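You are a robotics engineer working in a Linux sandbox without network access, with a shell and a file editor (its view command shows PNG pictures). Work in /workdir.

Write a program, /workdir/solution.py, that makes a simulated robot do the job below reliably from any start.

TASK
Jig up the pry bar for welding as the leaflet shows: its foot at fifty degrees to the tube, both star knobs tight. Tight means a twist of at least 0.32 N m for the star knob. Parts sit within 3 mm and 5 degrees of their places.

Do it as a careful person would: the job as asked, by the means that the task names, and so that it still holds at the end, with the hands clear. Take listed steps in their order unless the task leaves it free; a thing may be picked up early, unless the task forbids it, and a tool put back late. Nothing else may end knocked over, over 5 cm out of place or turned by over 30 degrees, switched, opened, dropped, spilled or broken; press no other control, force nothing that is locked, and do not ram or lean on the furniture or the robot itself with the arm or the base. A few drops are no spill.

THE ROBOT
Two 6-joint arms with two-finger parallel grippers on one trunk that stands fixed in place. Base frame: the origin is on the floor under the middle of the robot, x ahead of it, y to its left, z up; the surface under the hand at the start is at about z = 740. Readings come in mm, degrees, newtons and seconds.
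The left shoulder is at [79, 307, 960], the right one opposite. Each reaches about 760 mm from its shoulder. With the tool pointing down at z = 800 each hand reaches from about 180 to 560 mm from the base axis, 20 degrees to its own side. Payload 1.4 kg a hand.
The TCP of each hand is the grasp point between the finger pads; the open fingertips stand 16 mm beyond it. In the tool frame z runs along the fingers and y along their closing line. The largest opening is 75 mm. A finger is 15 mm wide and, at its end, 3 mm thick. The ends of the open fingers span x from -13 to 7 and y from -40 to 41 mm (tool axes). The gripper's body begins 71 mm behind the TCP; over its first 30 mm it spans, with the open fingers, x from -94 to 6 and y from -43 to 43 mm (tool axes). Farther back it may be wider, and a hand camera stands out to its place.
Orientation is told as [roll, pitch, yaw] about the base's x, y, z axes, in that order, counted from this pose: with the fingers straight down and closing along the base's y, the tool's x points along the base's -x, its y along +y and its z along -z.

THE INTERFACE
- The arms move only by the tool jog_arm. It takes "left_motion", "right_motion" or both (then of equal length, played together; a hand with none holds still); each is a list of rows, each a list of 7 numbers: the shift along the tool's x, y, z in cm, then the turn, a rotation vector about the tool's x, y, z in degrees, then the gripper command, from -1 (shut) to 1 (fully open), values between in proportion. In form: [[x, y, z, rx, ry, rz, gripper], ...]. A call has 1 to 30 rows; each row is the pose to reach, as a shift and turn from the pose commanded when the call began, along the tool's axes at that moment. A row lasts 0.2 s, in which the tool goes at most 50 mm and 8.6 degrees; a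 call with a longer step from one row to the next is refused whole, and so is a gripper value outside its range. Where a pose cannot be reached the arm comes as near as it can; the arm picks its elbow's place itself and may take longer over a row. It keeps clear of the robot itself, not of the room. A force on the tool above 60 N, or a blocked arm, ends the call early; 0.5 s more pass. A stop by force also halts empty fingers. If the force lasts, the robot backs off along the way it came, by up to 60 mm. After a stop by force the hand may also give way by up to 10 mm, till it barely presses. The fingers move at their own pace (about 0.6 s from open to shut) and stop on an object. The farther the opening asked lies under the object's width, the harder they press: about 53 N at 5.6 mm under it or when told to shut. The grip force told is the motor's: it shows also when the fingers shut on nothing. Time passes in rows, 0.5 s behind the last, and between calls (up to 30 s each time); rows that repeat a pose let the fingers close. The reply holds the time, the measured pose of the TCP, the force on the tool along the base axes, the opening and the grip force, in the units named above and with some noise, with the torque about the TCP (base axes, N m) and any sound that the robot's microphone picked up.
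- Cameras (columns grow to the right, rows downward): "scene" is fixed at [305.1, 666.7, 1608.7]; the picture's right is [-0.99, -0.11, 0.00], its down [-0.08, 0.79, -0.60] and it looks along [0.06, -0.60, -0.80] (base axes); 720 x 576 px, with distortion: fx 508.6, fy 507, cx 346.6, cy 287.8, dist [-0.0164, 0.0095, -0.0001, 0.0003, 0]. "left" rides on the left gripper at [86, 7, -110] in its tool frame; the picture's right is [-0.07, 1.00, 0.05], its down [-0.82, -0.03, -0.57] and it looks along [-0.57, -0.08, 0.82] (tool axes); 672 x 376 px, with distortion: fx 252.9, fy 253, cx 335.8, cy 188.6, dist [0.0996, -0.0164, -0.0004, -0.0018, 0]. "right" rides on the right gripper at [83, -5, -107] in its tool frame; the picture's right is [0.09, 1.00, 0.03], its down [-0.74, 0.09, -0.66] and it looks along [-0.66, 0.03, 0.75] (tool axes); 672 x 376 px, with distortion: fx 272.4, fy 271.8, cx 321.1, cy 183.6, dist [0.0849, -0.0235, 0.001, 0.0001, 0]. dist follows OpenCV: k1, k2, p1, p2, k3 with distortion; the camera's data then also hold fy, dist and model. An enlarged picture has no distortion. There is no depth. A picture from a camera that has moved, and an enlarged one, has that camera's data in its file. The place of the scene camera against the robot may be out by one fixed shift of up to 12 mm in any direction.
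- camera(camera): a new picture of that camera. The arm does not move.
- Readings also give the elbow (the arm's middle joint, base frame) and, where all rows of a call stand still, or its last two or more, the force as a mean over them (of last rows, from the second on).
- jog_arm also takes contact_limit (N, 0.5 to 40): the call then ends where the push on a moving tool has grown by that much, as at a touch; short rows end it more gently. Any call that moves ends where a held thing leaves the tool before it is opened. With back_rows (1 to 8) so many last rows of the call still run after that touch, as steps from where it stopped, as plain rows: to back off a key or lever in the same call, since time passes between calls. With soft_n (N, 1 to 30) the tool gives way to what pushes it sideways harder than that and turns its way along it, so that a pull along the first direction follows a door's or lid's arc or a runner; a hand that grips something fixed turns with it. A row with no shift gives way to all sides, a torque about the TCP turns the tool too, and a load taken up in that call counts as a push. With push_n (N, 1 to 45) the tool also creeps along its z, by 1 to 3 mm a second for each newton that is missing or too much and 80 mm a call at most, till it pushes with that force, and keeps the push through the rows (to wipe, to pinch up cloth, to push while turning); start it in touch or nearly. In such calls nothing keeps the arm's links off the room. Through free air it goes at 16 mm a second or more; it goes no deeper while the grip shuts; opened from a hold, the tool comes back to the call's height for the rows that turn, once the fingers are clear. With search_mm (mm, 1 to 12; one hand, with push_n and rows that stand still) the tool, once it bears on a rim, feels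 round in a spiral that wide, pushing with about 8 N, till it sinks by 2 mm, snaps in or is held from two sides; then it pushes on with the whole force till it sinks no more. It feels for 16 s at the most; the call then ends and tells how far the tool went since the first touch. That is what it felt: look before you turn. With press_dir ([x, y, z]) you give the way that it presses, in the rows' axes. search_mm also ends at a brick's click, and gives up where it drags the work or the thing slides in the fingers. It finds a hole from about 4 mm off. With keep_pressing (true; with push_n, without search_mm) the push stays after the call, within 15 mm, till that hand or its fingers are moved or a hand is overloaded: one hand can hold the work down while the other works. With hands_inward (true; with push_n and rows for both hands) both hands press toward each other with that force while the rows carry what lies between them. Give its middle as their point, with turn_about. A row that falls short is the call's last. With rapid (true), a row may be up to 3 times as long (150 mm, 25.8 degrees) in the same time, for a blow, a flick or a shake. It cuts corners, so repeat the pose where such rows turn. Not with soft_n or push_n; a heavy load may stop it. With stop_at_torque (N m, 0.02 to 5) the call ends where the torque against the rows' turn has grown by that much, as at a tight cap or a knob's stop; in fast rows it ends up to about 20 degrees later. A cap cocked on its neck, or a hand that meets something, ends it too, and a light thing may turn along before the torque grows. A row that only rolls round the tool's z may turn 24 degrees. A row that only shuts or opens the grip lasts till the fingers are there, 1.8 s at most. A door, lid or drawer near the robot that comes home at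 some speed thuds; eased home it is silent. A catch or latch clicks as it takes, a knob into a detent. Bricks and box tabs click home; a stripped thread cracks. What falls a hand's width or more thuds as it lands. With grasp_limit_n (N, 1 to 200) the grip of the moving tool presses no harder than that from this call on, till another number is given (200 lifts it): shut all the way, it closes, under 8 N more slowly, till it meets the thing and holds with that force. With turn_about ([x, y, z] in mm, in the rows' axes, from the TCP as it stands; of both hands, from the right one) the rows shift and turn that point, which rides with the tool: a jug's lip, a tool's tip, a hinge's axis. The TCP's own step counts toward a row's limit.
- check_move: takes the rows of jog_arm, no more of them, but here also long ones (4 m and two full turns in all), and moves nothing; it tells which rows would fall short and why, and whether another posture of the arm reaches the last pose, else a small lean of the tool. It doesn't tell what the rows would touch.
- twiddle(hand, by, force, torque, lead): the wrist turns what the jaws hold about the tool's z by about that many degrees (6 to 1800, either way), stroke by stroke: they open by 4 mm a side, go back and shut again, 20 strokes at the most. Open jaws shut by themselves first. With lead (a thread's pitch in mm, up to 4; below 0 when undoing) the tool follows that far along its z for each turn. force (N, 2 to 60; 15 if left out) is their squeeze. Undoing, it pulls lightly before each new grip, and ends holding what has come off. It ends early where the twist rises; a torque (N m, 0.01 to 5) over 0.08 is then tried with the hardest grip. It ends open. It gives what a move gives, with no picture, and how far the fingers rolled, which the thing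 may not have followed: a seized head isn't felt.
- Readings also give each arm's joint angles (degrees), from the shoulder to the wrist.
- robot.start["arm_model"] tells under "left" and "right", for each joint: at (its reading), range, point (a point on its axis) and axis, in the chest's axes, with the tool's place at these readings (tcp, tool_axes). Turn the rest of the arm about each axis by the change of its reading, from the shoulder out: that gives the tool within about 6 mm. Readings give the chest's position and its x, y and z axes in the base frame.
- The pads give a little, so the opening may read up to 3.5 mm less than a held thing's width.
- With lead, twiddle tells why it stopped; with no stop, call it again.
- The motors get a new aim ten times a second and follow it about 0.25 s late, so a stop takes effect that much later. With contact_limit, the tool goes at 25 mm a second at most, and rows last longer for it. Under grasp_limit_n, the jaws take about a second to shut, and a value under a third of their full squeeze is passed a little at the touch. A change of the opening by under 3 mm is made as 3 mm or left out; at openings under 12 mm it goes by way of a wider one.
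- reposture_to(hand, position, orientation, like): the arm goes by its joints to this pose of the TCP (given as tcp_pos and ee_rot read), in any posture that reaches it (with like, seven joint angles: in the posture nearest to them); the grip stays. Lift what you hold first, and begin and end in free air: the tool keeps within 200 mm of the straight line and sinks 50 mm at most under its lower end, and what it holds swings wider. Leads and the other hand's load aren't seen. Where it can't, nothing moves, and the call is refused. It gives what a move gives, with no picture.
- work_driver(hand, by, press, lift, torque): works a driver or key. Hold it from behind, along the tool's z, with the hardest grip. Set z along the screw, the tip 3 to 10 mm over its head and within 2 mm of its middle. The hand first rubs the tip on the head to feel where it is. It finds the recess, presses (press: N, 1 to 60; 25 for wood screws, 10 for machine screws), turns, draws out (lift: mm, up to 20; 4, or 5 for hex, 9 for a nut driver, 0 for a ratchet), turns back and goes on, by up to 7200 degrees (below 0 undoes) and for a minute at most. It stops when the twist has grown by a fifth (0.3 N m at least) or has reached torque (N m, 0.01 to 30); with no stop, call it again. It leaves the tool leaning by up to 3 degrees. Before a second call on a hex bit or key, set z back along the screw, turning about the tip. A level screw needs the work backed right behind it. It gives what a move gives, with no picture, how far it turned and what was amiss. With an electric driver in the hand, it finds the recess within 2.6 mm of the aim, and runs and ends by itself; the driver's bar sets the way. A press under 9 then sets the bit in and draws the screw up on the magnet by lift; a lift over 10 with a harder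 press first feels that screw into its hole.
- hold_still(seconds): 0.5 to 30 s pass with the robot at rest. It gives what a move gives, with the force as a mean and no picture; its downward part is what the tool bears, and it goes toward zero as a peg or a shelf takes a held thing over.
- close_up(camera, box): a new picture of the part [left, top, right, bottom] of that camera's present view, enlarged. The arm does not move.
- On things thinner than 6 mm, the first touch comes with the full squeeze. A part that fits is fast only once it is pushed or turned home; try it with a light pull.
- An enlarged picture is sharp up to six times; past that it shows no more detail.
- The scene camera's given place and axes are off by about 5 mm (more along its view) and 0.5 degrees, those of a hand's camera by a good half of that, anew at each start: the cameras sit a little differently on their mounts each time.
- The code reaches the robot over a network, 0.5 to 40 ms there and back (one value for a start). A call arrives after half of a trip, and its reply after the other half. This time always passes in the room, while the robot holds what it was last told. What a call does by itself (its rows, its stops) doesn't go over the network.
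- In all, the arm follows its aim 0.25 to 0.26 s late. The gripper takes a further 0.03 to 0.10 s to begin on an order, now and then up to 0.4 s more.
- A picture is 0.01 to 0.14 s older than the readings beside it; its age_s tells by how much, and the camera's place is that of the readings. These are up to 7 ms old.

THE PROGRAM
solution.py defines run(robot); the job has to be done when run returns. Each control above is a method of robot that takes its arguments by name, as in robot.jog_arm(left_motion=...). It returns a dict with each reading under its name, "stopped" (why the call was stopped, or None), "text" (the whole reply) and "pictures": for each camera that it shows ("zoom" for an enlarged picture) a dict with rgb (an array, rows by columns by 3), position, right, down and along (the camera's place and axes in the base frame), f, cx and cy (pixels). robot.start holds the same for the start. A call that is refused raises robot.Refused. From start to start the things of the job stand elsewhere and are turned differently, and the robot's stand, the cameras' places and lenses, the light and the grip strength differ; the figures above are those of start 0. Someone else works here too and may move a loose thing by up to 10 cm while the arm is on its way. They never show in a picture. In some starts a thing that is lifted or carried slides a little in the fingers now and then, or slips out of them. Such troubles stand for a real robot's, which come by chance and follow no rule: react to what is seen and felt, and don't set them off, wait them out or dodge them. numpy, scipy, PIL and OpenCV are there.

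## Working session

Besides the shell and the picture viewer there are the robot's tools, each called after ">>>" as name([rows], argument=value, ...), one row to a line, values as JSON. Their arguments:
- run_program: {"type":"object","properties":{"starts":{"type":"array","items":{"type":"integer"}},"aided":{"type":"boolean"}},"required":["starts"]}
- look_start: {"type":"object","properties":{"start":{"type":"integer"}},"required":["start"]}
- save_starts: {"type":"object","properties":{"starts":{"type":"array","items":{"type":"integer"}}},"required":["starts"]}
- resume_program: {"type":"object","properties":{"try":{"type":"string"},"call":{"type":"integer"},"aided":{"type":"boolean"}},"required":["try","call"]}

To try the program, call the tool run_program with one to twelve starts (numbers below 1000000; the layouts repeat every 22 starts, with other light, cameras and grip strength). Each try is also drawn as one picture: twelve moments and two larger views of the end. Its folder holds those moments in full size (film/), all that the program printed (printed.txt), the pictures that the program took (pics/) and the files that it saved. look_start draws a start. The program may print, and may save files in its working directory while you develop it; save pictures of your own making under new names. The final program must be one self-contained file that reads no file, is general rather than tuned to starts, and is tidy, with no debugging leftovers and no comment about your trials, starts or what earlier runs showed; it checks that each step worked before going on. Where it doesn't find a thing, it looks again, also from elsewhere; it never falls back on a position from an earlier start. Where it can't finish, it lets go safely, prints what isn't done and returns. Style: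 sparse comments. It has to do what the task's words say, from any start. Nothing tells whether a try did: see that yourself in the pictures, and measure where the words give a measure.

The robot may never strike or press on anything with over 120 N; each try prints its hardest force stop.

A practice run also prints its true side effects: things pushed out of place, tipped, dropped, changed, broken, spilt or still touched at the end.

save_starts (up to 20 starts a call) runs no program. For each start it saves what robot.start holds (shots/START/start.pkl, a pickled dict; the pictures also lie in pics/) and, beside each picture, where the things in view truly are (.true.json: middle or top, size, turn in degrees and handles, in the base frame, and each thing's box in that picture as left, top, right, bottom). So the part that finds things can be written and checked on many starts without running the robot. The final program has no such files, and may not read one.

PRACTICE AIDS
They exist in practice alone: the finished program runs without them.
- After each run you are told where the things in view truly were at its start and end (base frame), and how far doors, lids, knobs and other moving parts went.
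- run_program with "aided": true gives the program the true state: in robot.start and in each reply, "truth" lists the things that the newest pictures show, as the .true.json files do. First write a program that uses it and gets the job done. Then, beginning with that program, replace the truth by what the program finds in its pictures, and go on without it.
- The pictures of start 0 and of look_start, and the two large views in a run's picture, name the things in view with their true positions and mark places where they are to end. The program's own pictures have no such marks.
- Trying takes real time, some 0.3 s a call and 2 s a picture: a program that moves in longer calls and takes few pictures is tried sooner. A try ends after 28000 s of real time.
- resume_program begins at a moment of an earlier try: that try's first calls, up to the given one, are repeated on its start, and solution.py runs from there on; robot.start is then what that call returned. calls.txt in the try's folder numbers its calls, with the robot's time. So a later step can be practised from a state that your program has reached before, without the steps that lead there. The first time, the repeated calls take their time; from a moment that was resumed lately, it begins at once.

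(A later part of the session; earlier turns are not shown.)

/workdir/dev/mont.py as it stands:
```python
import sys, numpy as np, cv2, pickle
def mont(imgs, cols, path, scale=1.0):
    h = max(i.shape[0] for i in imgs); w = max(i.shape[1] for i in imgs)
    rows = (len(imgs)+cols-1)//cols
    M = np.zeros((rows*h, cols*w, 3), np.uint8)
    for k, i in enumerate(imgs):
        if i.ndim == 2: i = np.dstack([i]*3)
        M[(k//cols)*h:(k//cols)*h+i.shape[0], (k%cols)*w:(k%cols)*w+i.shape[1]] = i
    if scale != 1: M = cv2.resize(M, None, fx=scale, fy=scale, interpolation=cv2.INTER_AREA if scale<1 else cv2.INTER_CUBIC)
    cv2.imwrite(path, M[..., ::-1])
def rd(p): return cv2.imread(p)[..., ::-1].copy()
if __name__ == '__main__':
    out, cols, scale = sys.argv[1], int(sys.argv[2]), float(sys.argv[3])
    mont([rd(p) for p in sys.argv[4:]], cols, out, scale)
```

View /workdir/pics/m1.png

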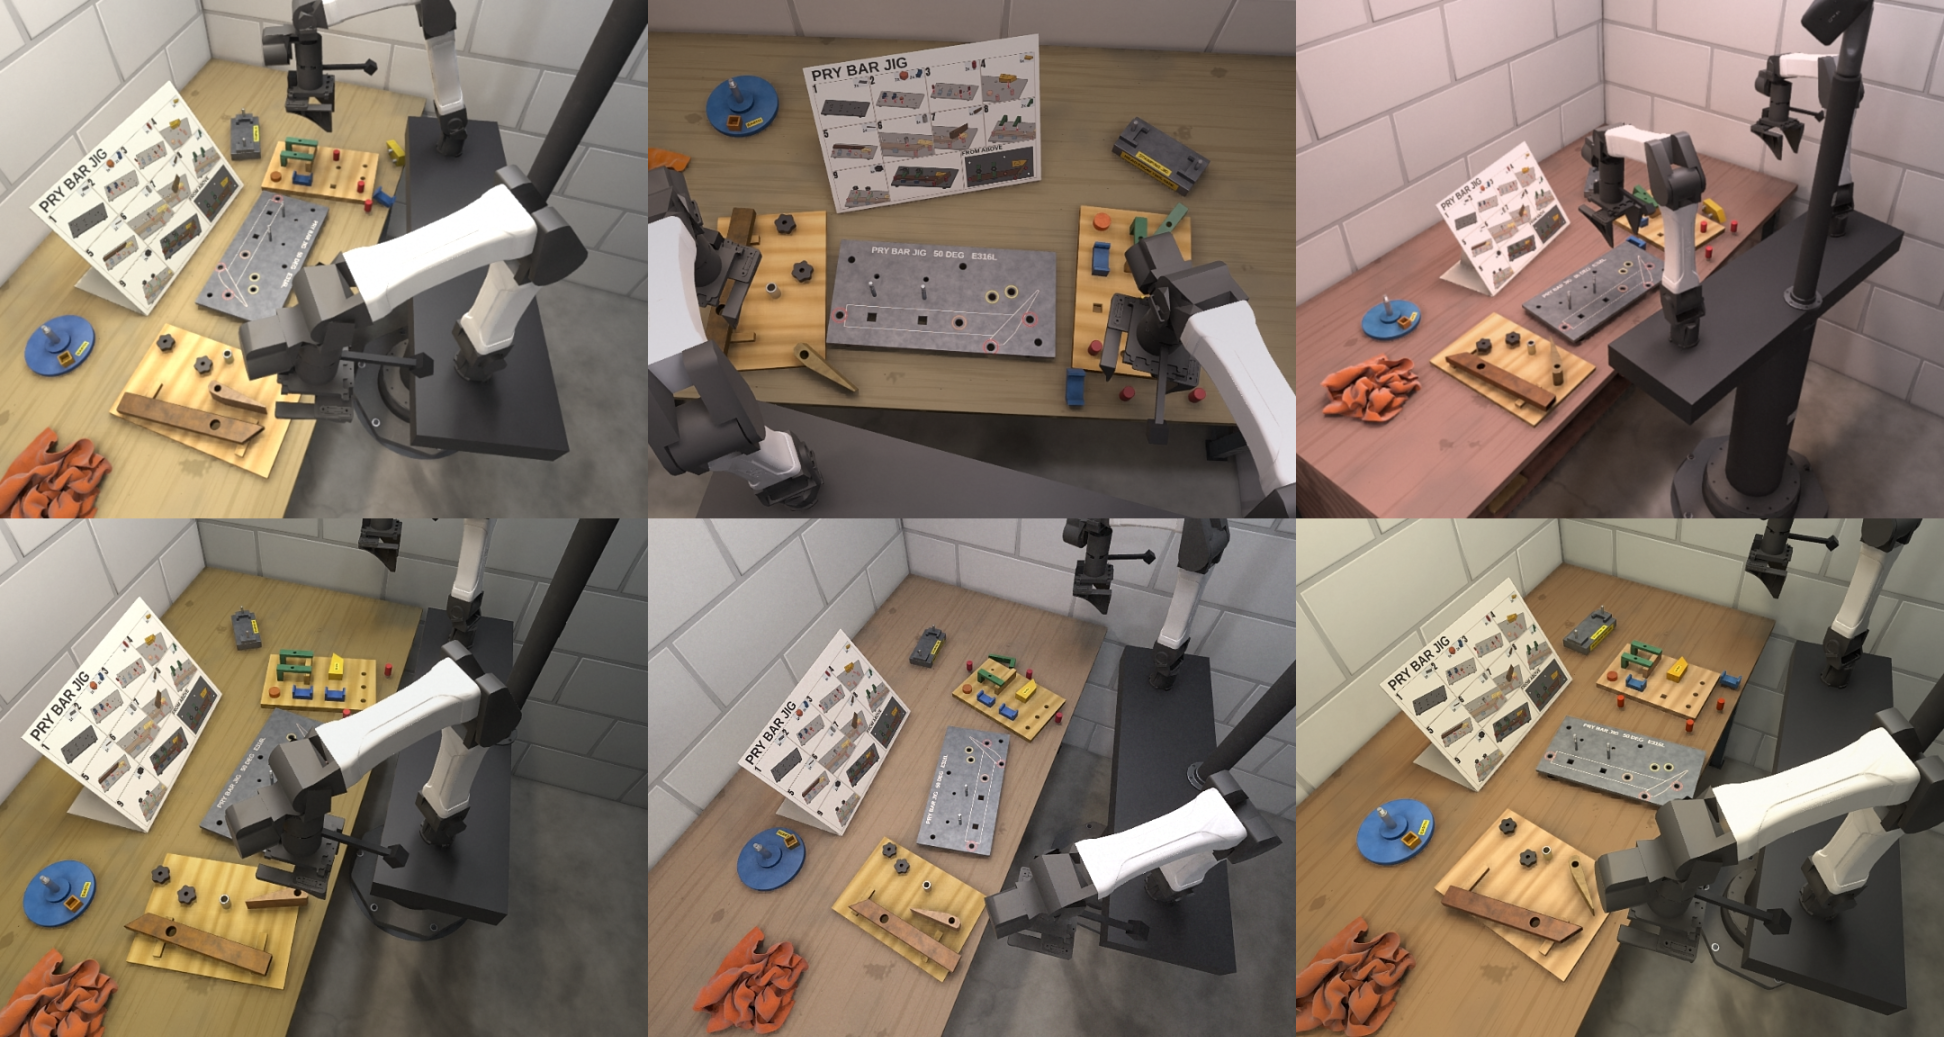

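View /workdir/pics/m2.png

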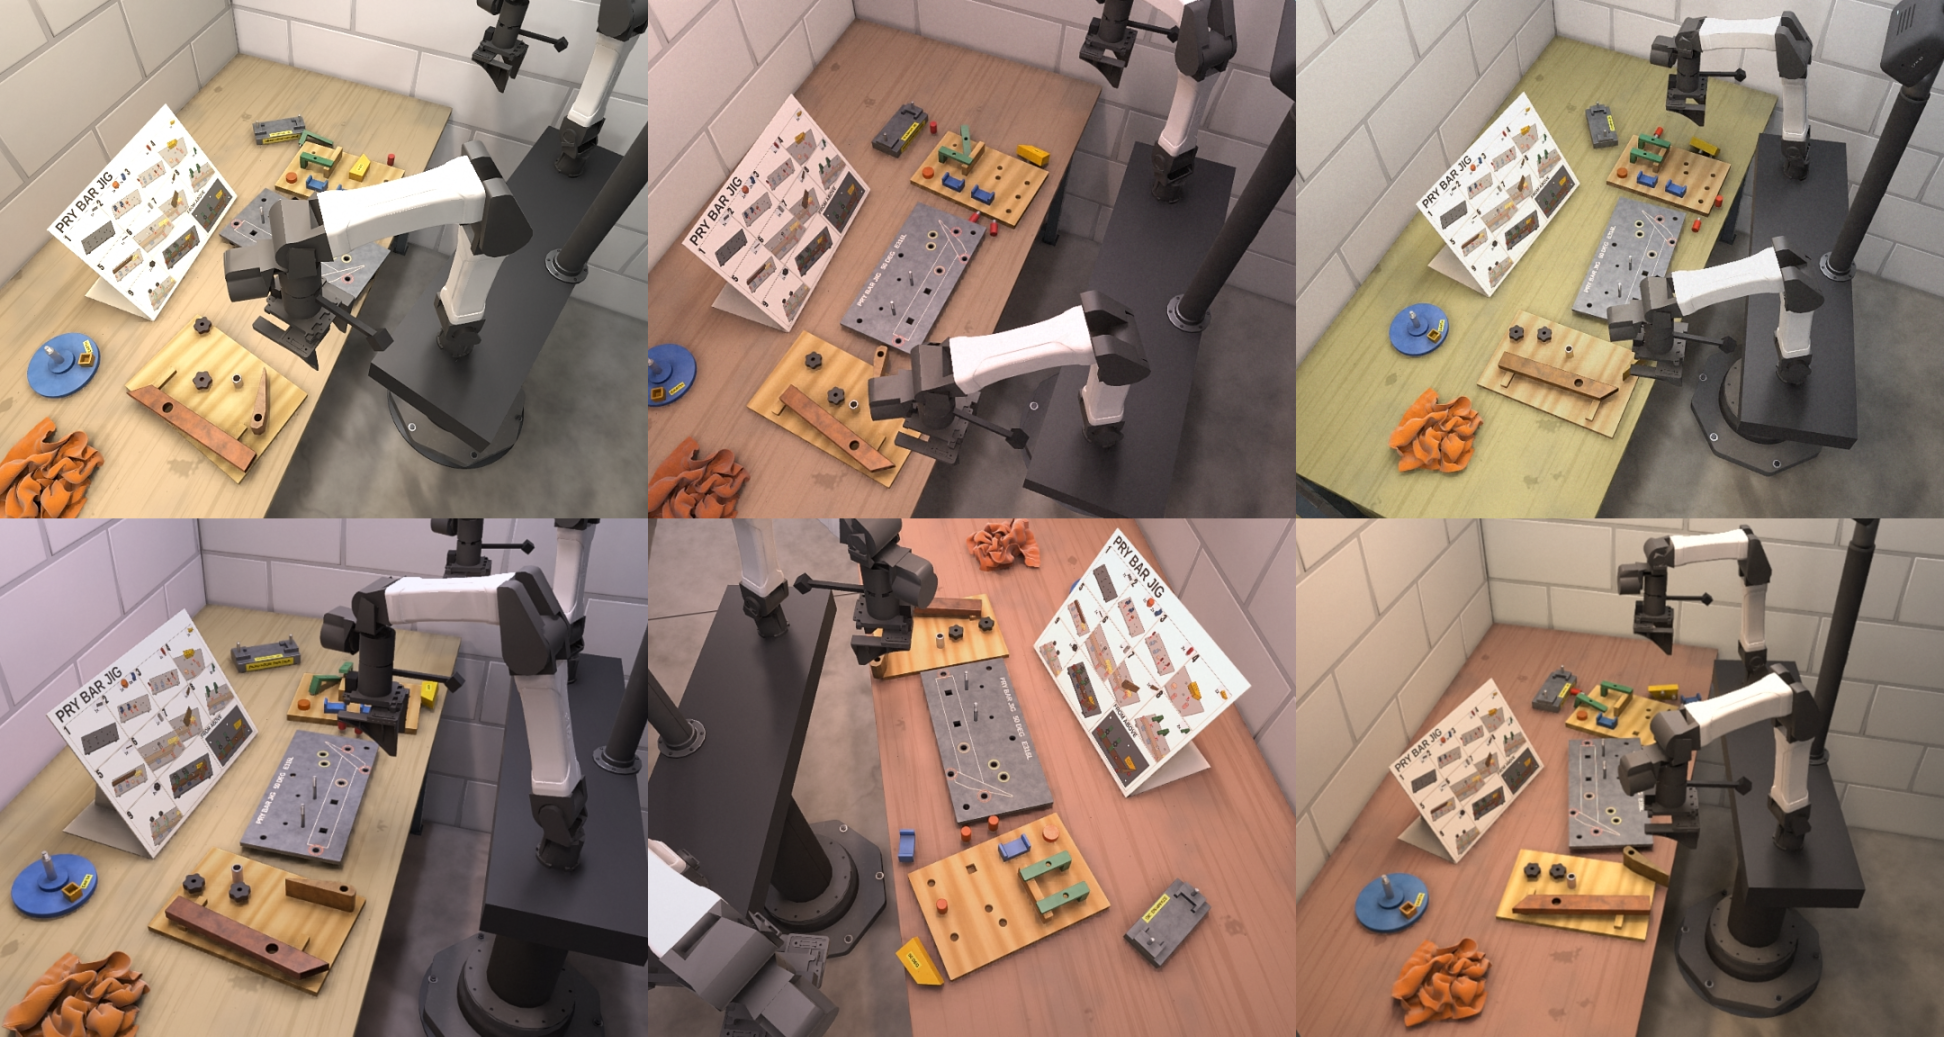

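>>> save_starts(starts=[12,13,14,15,16,17,18,19,20,21,22,23,24,25,26,27,28,29,30,31])

```text
shots/12: start.pkl, pics/000_scene.true.json, pics/000_right.true.json, pics/000_left.true.json
shots/13: start.pkl, pics/000_scene.true.json, pics/000_right.true.json, pics/000_left.true.json
shots/14: start.pkl, pics/000_scene.true.json, pics/000_right.true.json, pics/000_left.true.json
shots/15: start.pkl, pics/000_scene.true.json, pics/000_right.true.json, pics/000_left.true.json
shots/16: start.pkl, pics/000_scene.true.json, pics/000_right.true.json, pics/000_left.true.json
shots/17: start.pkl, pics/000_scene.true.json, pics/000_right.true.json, pics/000_left.true.json
shots/18: start.pkl, pics/000_scene.true.json, pics/000_right.true.json, pics/000_left.true.json
start 19: the simulator could not run this start; take another
shots/20: start.pkl, pics/000_scene.true.json, pics/000_right.true.json, pics/000_left.true.json
shots/21: start.pkl, pics/000_scene.true.json, pics/000_right.true.json, pics/000_left.true.json
shots/22: start.pkl, pics/000_scene.true.json, pics/000_right.true.json, pics/000_left.true.json
shots/23: start.pkl, pics/000_scene.true.json, pics/000_right.true.json, pics/000_left.true.json
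shots/24: start.pkl, pics/000_scene.true.json, pics/000_right.true.json, pics/000_left.true.json
shots/25: start.pkl, pics/000_scene.true.json, pics/000_right.true.json, pics/000_left.true.json
shots/26: start.pkl, pics/000_scene.true.json, pics/000_right.true.json, pics/000_left.true.json
shots/27: start.pkl, pics/000_scene.true.json, pics/000_right.true.json, pics/000_left.true.json
shots/28: start.pkl, pics/000_scene.true.json, pics/000_right.true.json, pics/000_left.true.json
shots/29: start.pkl, pics/000_scene.true.json, pics/000_right.true.json, pics/000_left.true.json
shots/30: start.pkl, pics/000_scene.true.json, pics/000_right.true.json, pics/000_left.true.json
shots/31: start.pkl, pics/000_scene.true.json, pics/000_right.true.json, pics/000_left.true.json
```

```bash
cd /workdir && cat > solution.py <<'EOF'
def run(robot):
    for box in [[170,35,440,240],[175,65,305,170],[300,50,435,160],[185,135,315,240],[300,115,440,220],[195,260,460,400],[195,260,335,400],[320,265,460,400]]:
        r = robot.close_up(camera='scene', box=box)
EOF
```

```text
(no output)
```

>>> run_program(starts=[1], aided=true)

```text
start 1: the program ran to its end; ended at 0 s after 8 calls; force stops 0; side effects: none; picture: runs/004_start1/film.png
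truly, at the start (base frame, mm): jig plate middle [433.0, 182.0, 788.0], turned -79.0 degrees; stop pin middle [404.0, -94.0, 774.0], turned 9.0 degrees; stop pin middle [341.0, -161.0, 769.0], turned -157.0 degrees; stop pin middle [368.0, -276.0, 769.0], turned 72.0 degrees; tube saddle middle [335.0, -74.0, 767.0], turned -77.0 degrees; clamp strap middle [611.0, -135.0, 783.0], turned -82.0 degrees; tube saddle middle [572.0, -76.0, 772.0], turned 98.0 degrees; clamp strap middle [670.0, -185.0, 769.0], turned -116.0 degrees; copper chill block middle [651.0, -65.0, 766.0], turned 139.0 degrees; angle block middle [502.0, -202.0, 771.0], turned -82.0 degrees; handle tube middle [354.0, 560.0, 781.0], turned -169.0 degrees; steel sleeve middle [363.0, 480.0, 776.0], turned -118.0 degrees; forged bar foot middle [249.0, 342.0, 777.0], turned -115.0 degrees; star knob middle [412.0, 443.0, 769.0], turned 125.0 degrees; star knob middle [495.0, 507.0, 769.0], turned -21.0 degrees; bar parts board middle [372.0, 497.0, 759.0], turned -71.0 degrees
truly, at the end (base frame, mm): jig plate middle [433.0, 182.0, 788.0], turned -79.0 degrees; stop pin middle [404.0, -94.0, 774.0], turned 9.0 degrees; stop pin middle [341.0, -161.0, 769.0], turned -157.0 degrees; stop pin middle [368.0, -276.0, 769.0], turned 72.0 degrees; tube saddle middle [335.0, -74.0, 767.0], turned -77.0 degrees; clamp strap middle [611.0, -135.0, 783.0], turned -82.0 degrees; tube saddle middle [572.0, -76.0, 772.0], turned 98.0 degrees; clamp strap middle [670.0, -185.0, 769.0], turned -116.0 degrees; copper chill block middle [651.0, -65.0, 766.0], turned 139.0 degrees; angle block middle [502.0, -202.0, 771.0], turned -82.0 degrees; handle tube middle [354.0, 560.0, 781.0], turned -169.0 degrees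; steel sleeve middle [363.0, 480.0, 776.0], turned -118.0 degrees; forged bar foot middle [249.0, 342.0, 777.0], turned -115.0 degrees; star knob middle [412.0, 443.0, 769.0], turned 125.0 degrees; star knob middle [495.0, 507.0, 769.0], turned -21.0 degrees; bar parts board middle [372.0, 497.0, 759.0], turned -71.0 degrees
```

```bash
cd /workdir && python3 dev/mont.py pics/leaf.png 2 1.3 runs/004_start1/pics/00{2,3,4,5}_zoom.png && cat > dev/truth.py <<'EOF'
import json, glob, os, pickle
def truth(i):
    out=[]
    for c in ('scene','left','right'):
        p=f'/workdir/shots/{i}/pics/000_{c}.true.json'
        if not os.path.exists(p): continue
        for t in json.load(open(p))['things']:
            if not any(o['name']==t['name'] and o['centre']==t['centre'] for o in out): out.append(t)
    return out
if __name__=='__main__':
    ab={'jig plate':'PL','stop pin':'pin','tube saddle':'sad','clamp strap':'str','copper chill block':'chl','angle block':'ang','handle tube':'tub','steel sleeve':'slv','forged bar foot':'foot','star knob':'knb','jig parts board':'JB','bar parts board':'BB'}
    for i in range(32):
        T=truth(i)
        if not T: continue
        pl=[t for t in T if t['name']=='jig plate'][0]
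        z0=pl['foot_top_z'][0]
        print(i,'L',int(pl['size'][0]),'z',int(z0),' '.join('%s(%d,%d,%d y%d%s)'%(ab.get(t['name'],t['name']),*t['centre'][:2],t['centre'][2]-z0,t['yaw'],' T%d'%t['tilt'] if t['tilt'] else '') for t in T if t['name'] not in ('copper chill block','star knob','steel sleeve','jig parts board','bar parts board') or t['tilt']))
EOF
python3 dev/truth.py
```

```text
0 L 375 z 740 PL(490,9,39 y76) pin(278,-227,26 y38) pin(255,-164,21 y89) pin(352,-348,26 y-167) sad(217,-204,19 y-104 T28) str(459,-308,35 y-95) sad(436,-245,24 y85) str(454,-368,35 y-95) ang(189,-394,19 y-65 T90) tub(562,425,35 y173) foot(484,381,33 y160)
1 L 398 z 746 PL(433,182,42 y-79) pin(404,-94,28 y9) pin(341,-161,23 y-157) pin(368,-276,23 y72) sad(335,-74,21 y-77 T28) str(611,-135,37 y-82) sad(572,-76,26 y98) str(670,-185,23 y-116 T23) ang(502,-202,25 y-82) tub(354,560,35 y-169) foot(249,342,31 y-115 T15)
2 L 386 z 740 PL(406,227,40 y-88) pin(392,-165,26 y83) pin(336,-236,21 y-1) pin(304,-84,21 y147) sad(487,15,13 y-87 T90) str(585,-125,35 y-89) sad(556,-62,25 y85) str(637,-169,14 y-96 T15) ang(440,-268,15 y172 T90) tub(320,619,32 y14) foot(273,492,32 y-37)
3 L 387 z 739 PL(433,184,40 y-98) pin(313,-40,22 y-128) pin(247,-51,22 y-47) pin(237,-242,22 y-161) sad(360,-105,25 y101) str(485,-145,36 y-79) sad(445,-89,25 y101) str(497,-207,36 y-79) ang(382,-215,24 y-79) tub(457,596,32 y-3) foot(338,477,32 y18)
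4 L 369 z 750 PL(533,104,39 y-87) pin(322,-174,21 y170) pin(435,-328,21 y11) pin(628,-323,21 y39) sad(470,-161,24 y69) str(545,-262,34 y-115) sad(545,-196,24 y65) str(534,-373,10 y-46 T90) ang(427,-259,23 y-115) tub(579,497,32 y-16) foot(518,450,32 y-8)
5 L 371 z 747 PL(506,42,39 y179) pin(316,-214,21 y-76) pin(377,-114,21 y-148) pin(571,-143,21 y37) sad(308,-322,19 y80) str(569,-284,35 y-99) sad(551,-220,24 y81) str(559,-344,35 y-99) ang(454,-313,23 y-101) tub(587,469,33 y-179) foot(484,373,32 y126)
6 L 386 z 731 PL(492,226,40 y-176) pin(443,104,9 y-167 T90) pin(389,60,21 y-89) pin(480,-154,21 y-77) sad(500,33,25 y103) str(627,-2,35 y-77) sad(584,53,25 y103) str(704,-93,11 y-51 T55) ang(528,-76,24 y-77) tub(384,707,35 y7) foot(301,588,34 y-61)
7 L 373 z 740 PL(541,54,39 y-94) pin(475,-152,9 y-11 T90) pin(679,-383,21 y89) pin(421,-141,9 y18 T90) sad(476,-211,24 y82) str(577,-287,35 y-98) sad(559,-223,24 y82) str(580,-367,14 y-154 T15) ang(405,-390,16 y-18 T24) tub(541,456,32 y164) foot(516,318,32 y101)
8 L 386 z 744 PL(460,-6,40 y-99) pin(252,-235,21 y118) pin(303,-159,9 y170 T90) pin(455,-490,9 y166 T90) sad(374,-260,25 y-109) str(471,-349,35 y-104) sad(458,-281,25 y76) str(456,-410,35 y-104) ang(311,-442,19 y-25 T47) tub(577,362,34 y170) foot(400,280,33 y53)
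9 L 386 z 730 PL(517,119,41 y-89) pin(424,-126,22 y26) pin(483,-119,22 y115) pin(524,-125,22 y-140) sad(469,-192,25 y95) str(608,-282,22 y-27 T23) sad(556,-185,25 y-79) str(565,-324,37 y-176 T17) ang(348,-311,18 y95 T12) tub(518,531,35 y167) foot(429,397,34 y-3)
10 L 388 z 747 PL(525,102,41 y-74) pin(554,-112,22 y-104) pin(469,-279,27 y-169) pin(504,-137,22 y-129) sad(394,-163,20 y2) str(649,-204,36 y-63) sad(594,-161,25 y117) str(677,-261,36 y-63) ang(443,-376,16 y-48 T24) tub(366,471,34 y179) foot(292,310,33 y79)
11 L 399 z 738 PL(466,38,43 y94) pin(569,-404,10 y-111 T90) sad(229,-353,20 y105) str(528,-321,16 y-113 T15) sad(476,-236,26 y66) str(451,-367,37 y-114) ang(312,-396,21 y-1 T90) tub(510,422,35 y1) foot(373,316,35 y137)
12 L 390 z 739 PL(403,225,41 y-89) pin(286,-116,22 y56) pin(342,-221,22 y180) pin(594,-162,22 y97) sad(288,-236,20 y179) str(270,537,36 y97) sad(307,477,26 y5) str(263,600,36 y97) ang(378,600,25 y97) tub(512,-114,35 y94) foot(394,-66,34 y9)
13 L 384 z 743 PL(497,126,40 y-77) pin(414,-140,26 y-176) pin(701,-190,21 y168) pin(547,-87,9 y159 T90) sad(491,-146,24 y176) str(605,-212,35 y-91) sad(577,-149,24 y89) str(667,-318,10 y5 T90) ang(491,-258,23 y-91) tub(431,498,29 y31 T3) foot(329,373,33 y179)
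14 L 380 z 733 PL(515,20,40 y-103) pin(614,-359,9 y79 T90) pin(481,-198,9 y176 T90) pin(320,-415,21 y98) sad(445,-469,13 y-82 T90) str(498,-339,35 y-103) sad(484,-272,24 y77) str(484,-399,35 y-103) ang(378,-362,23 y-103) tub(593,406,34 y-168) foot(498,328,33 y169)
15 L 413 z 734 PL(532,15,43 y80) pin(291,-196,41 y47) pin(270,-332,41 y38) pin(332,-156,23 y-180) sad(602,-435,21 y-122 T28) str(507,-317,38 y-100) sad(488,-246,27 y80) str(496,-383,38 y-100) ang(379,-349,25 y-100) tub(554,430,32 y18) foot(445,323,34 y162)
16 L 399 z 740 PL(535,84,42 y-103) pin(289,-321,22 y178) pin(352,-125,22 y-11) pin(301,-254,22 y-162) sad(316,-179,20 y-163) str(472,-193,37 y-13) sad(402,-208,26 y167) str(535,-208,37 y-13) ang(496,-319,25 y-13) tub(611,494,35 y160) foot(483,399,34 y60)
17 L 371 z 749 PL(458,80,39 y-85) pin(348,-185,21 y171) pin(676,-238,21 y-61) pin(371,-341,21 y97) sad(460,-137,13 y-67 T90) str(587,-251,34 y-79) sad(548,-197,24 y101) str(648,-302,14 y-93 T15) ang(488,-318,23 y-79) tub(360,467,34 y-176) foot(319,363,33 y141)
18 L 414 z 745 PL(529,26,43 y-122) pin(282,-168,28 y0 T90) pin(187,-393,10 y-9 T90) pin(260,-188,28 y165 T90) sad(345,-202,27 y-116) str(431,-312,38 y-120) sad(428,-241,27 y-114) str(403,-372,38 y-122) ang(296,-312,25 y-114) tub(724,375,34 y171) foot(537,306,34 y63)
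20 L 397 z 734 PL(519,258,41 y180) pin(412,-87,27 y141) pin(405,-8,22 y175) pin(386,-161,22 y82) sad(486,-58,26 y-151) str(652,-46,24 y-94 T26) sad(567,-20,26 y115) str(649,-124,36 y-65) ang(538,-161,25 y-65) tub(503,600,34 y4) foot(455,447,34 y16)
21 L 384 z 733 PL(393,225,40 y-82) pin(445,17,9 y-175 T90) pin(281,-177,21 y151) pin(403,-4,21 y11) sad(405,-57,25 y102) str(531,-94,35 y-78) sad(490,-39,25 y102) str(557,-185,14 y-35 T35) ang(431,-165,24 y-78) tub(357,638,33 y-1) foot(240,506,33 y155)
22 L 375 z 740 PL(490,9,39 y76) pin(278,-227,26 y38) pin(255,-164,21 y89) pin(352,-348,26 y-168) sad(217,-204,19 y-104 T28) str(459,-308,35 y-95) sad(436,-245,24 y85) str(454,-368,35 y-95) ang(189,-390,19 y-66 T90) tub(562,425,35 y173) foot(484,381,33 y160)
23 L 398 z 746 PL(433,182,42 y-79) pin(404,-94,28 y9) pin(341,-161,23 y-157) pin(368,-276,23 y72) sad(343,-71,21 y-78 T28) str(611,-135,37 y-82) sad(572,-76,26 y98) str(669,-184,23 y-116 T23) ang(502,-202,25 y-82) tub(354,560,35 y-169) foot(216,340,6 y-85 T90)
24 L 386 z 740 PL(406,227,40 y-88) pin(392,-166,26 y86) pin(336,-236,21 y-1) pin(304,-84,21 y147) sad(487,16,13 y-85 T90) str(585,-125,35 y-89) sad(556,-62,25 y85) str(637,-168,14 y-94 T15) ang(434,-272,15 y172 T90) tub(320,619,32 y14) foot(273,492,32 y-37)
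25 L 387 z 739 PL(433,184,40 y-98) pin(313,-40,22 y-128) pin(247,-51,22 y-47) pin(237,-242,22 y-161) sad(360,-105,25 y101) str(485,-145,36 y-79) sad(445,-89,25 y101) str(497,-207,36 y-79) ang(382,-215,24 y-79) tub(457,596,32 y-3) foot(338,477,32 y18)
26 L 369 z 750 PL(533,104,39 y-87) pin(322,-174,21 y170) pin(435,-328,21 y11) pin(628,-323,21 y39) sad(470,-161,24 y69) str(545,-262,34 y-115) sad(545,-196,24 y65) str(537,-374,10 y-43 T90) ang(427,-259,23 y-115) tub(579,497,32 y-16) foot(518,450,32 y-8)
27 L 371 z 747 PL(506,42,39 y179) pin(316,-214,21 y-76) pin(377,-114,21 y-148) pin(571,-143,21 y37) sad(308,-322,19 y80) str(569,-284,35 y-99) sad(551,-220,24 y81) str(559,-344,35 y-99) ang(454,-313,23 y-101) tub(587,469,33 y-179) foot(484,373,32 y126)
28 L 386 z 731 PL(492,226,40 y-176) pin(443,104,9 y-166 T90) pin(389,60,21 y-89) pin(480,-154,21 y-77) sad(500,33,25 y103) str(627,-2,35 y-77) sad(584,53,25 y103) str(704,-91,11 y-57 T54) ang(528,-76,24 y-77) tub(384,707,35 y7) foot(301,588,34 y-61)
29 L 373 z 740 PL(541,54,39 y-94) pin(507,-157,10 y172 T90) pin(679,-383,21 y89) pin(429,-147,16 y-58 T56) sad(476,-211,24 y82) str(577,-287,35 y-98) sad(559,-223,24 y82) str(579,-368,14 y-155 T15) ang(406,-386,16 y-20 T24) tub(541,456,32 y164) foot(516,318,32 y101)
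30 L 386 z 744 PL(460,-6,40 y-99) pin(252,-235,21 y118) pin(316,-161,9 y173 T90) pin(454,-492,9 y166 T90) sad(374,-260,25 y-109) str(471,-349,35 y-104) sad(458,-281,25 y76) str(456,-410,35 y-104) ang(314,-438,19 y-29 T47) tub(577,362,34 y170) foot(400,280,33 y53)
31 L 386 z 730 PL(517,119,41 y-89) pin(424,-126,22 y26) pin(483,-119,22 y115) pin(524,-126,22 y-140) sad(469,-192,25 y95) str(608,-283,22 y-27 T23) sad(555,-185,25 y-79) str(565,-324,37 y-177 T17) ang(344,-313,16 y101 T24) tub(518,531,35 y167) foot(429,397,34 y-3)
```

View /workdir/pics/leaf.png

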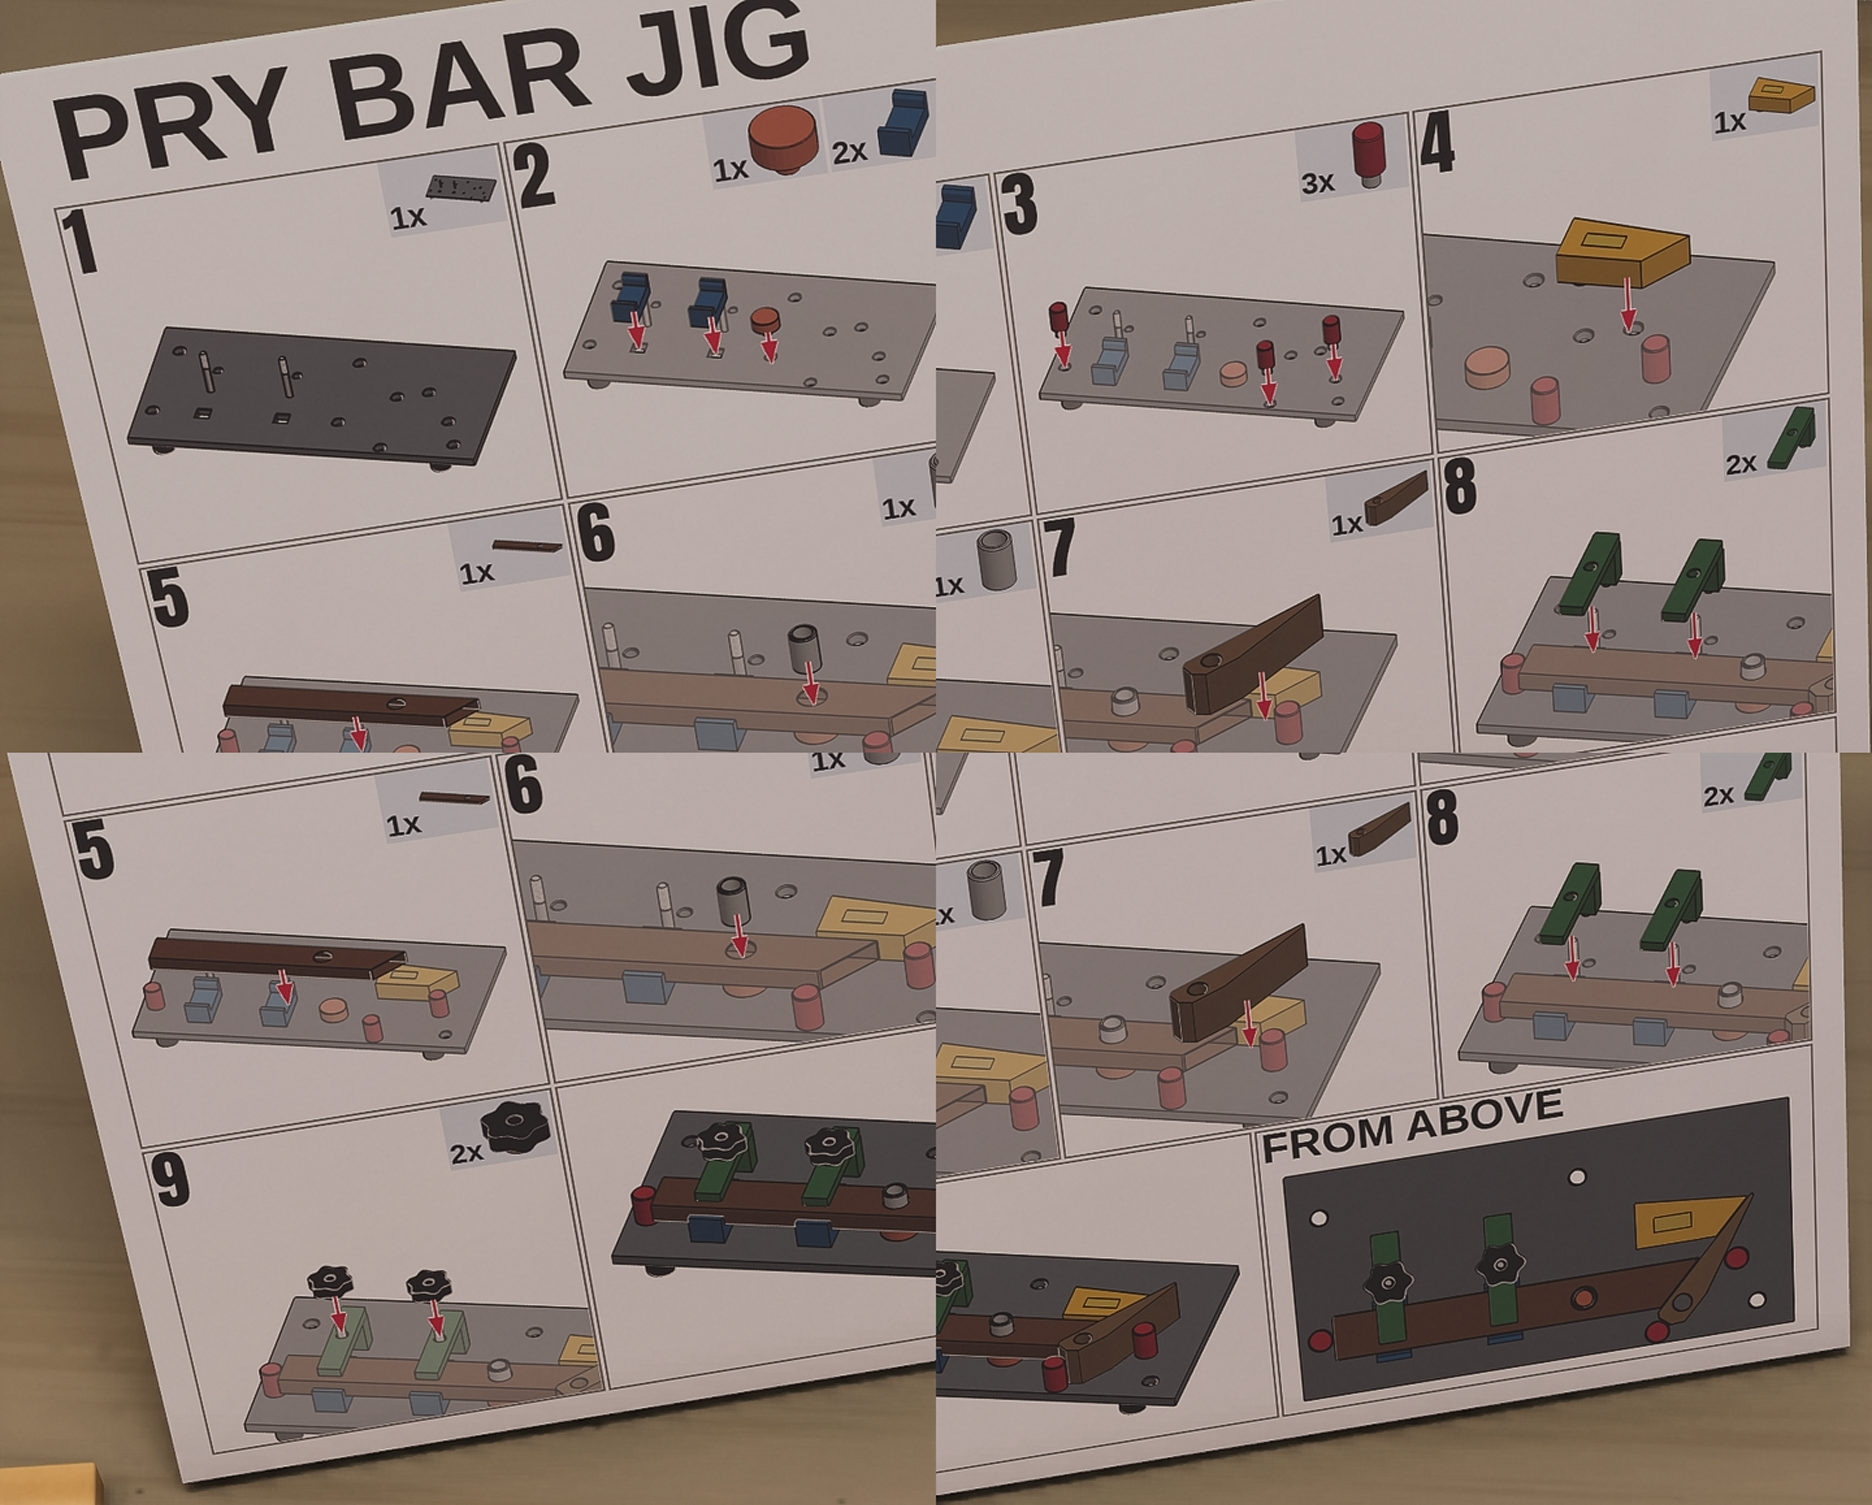

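```bash
cd /workdir && python3 - <<'EOF'
import sys; sys.path.insert(0,'dev')
from mont import *
ims=[pickle.load(open(f'shots/{i}/start.pkl','rb'))['pictures']['scene']['rgb'] for i in [12,13,14,15,16,17,18,20,21]]
mont(ims,3,'pics/m1.png',0.85)
for i in list(range(12,19))+list(range(20,32)):
    s=pickle.load(open(f'shots/{i}/start.pkl','rb'))
    p=s['pictures']['scene']; print(i,p['position'],p['along'],p['f'],p['rgb'].shape, s['pictures']['left']['f'], s['pictures']['right']['f'],s['pictures']['right']['rgb'].shape)
EOF
```

```text
12 [ -10.   580.8 1702.2] [ 0.3706 -0.3564 -0.8577] 483.5 (576, 720, 3) 294.3 307.8 (376, 672, 3)
13 [ 215.3 -586.4 1632.7] [ 0.2629  0.5008 -0.8246] 576.8 (576, 720, 3) 303.1 297.8 (376, 672, 3)
14 [ 215.9  863.2 1900.8] [ 0.1517 -0.5951 -0.7892] 708.6 (576, 720, 3) 292.0 279.4 (376, 672, 3)
15 [ 173.7  531.6 1733.6] [ 0.1919 -0.4404 -0.8771] 536.0 (576, 720, 3) 281.1 307.1 (376, 672, 3)
16 [ 279.7  201.6 1848.2] [ 0.1028 -0.1382 -0.985 ] 601.1 (576, 720, 3) 286.7 315.1 (376, 672, 3)
17 [-547.9  917.6 2097.5] [ 0.5233 -0.4791 -0.7047] 744.4 (576, 720, 3) 272.0 268.0 (376, 672, 3)
18 [ 491.9  969.4 1879. ] [-0.03   -0.635  -0.7719] 755.8 (576, 720, 3) 314.6 270.4 (376, 672, 3)
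20 [  79.3   79.9 2208.3] [ 0.2657 -0.0128 -0.964 ] 747.6 (576, 720, 3) 309.9 320.6 (376, 672, 3)
21 [ 155.6  174.4 1890.3] [ 0.1662 -0.068  -0.9837] 601.3 (576, 720, 3) 296.3 333.5 (376, 672, 3)
22 [ 407.8  625.6 1653.7] [-0.013  -0.5584 -0.8294] 471.6 (576, 720, 3) 265.5 309.4 (376, 672, 3)
23 [-275.9  545.2 1999.5] [ 0.465  -0.2919 -0.8358] 790.2 (576, 720, 3) 284.6 321.0 (376, 672, 3)
24 [-353.1  459.2 2006.4] [ 0.5197 -0.1832 -0.8345] 767.0 (576, 720, 3) 293.2 290.7 (376, 672, 3)
25 [  70.6  935.9 1513.8] [ 0.243  -0.6757 -0.696 ] 654.9 (576, 720, 3) 270.6 296.8 (376, 672, 3)
26 [ 355.4  753.5 1590.7] [ 0.1453 -0.6225 -0.769 ] 495.9 (576, 720, 3) 289.0 296.2 (376, 672, 3)
27 [ -18.4 1152.6 2135.7] [ 0.2792 -0.6102 -0.7414] 767.0 (576, 720, 3) 324.1 263.9 (376, 672, 3)
28 [-418.  1067.2 1594.5] [ 0.5792 -0.5714 -0.5814] 774.6 (576, 720, 3) 279.3 278.1 (376, 672, 3)
29 [ 142.3  912.1 1845.7] [ 0.2124 -0.6218 -0.7538] 730.4 (576, 720, 3) 253.0 287.0 (376, 672, 3)
30 [ 241.8  261.7 1795.2] [ 0.2222 -0.3243 -0.9195] 577.6 (576, 720, 3) 303.1 333.6 (376, 672, 3)
31 [ 129.5 1186.3 1567.3] [ 0.286  -0.7682 -0.5728] 759.4 (576, 720, 3) 259.2 276.2 (376, 672, 3)
```

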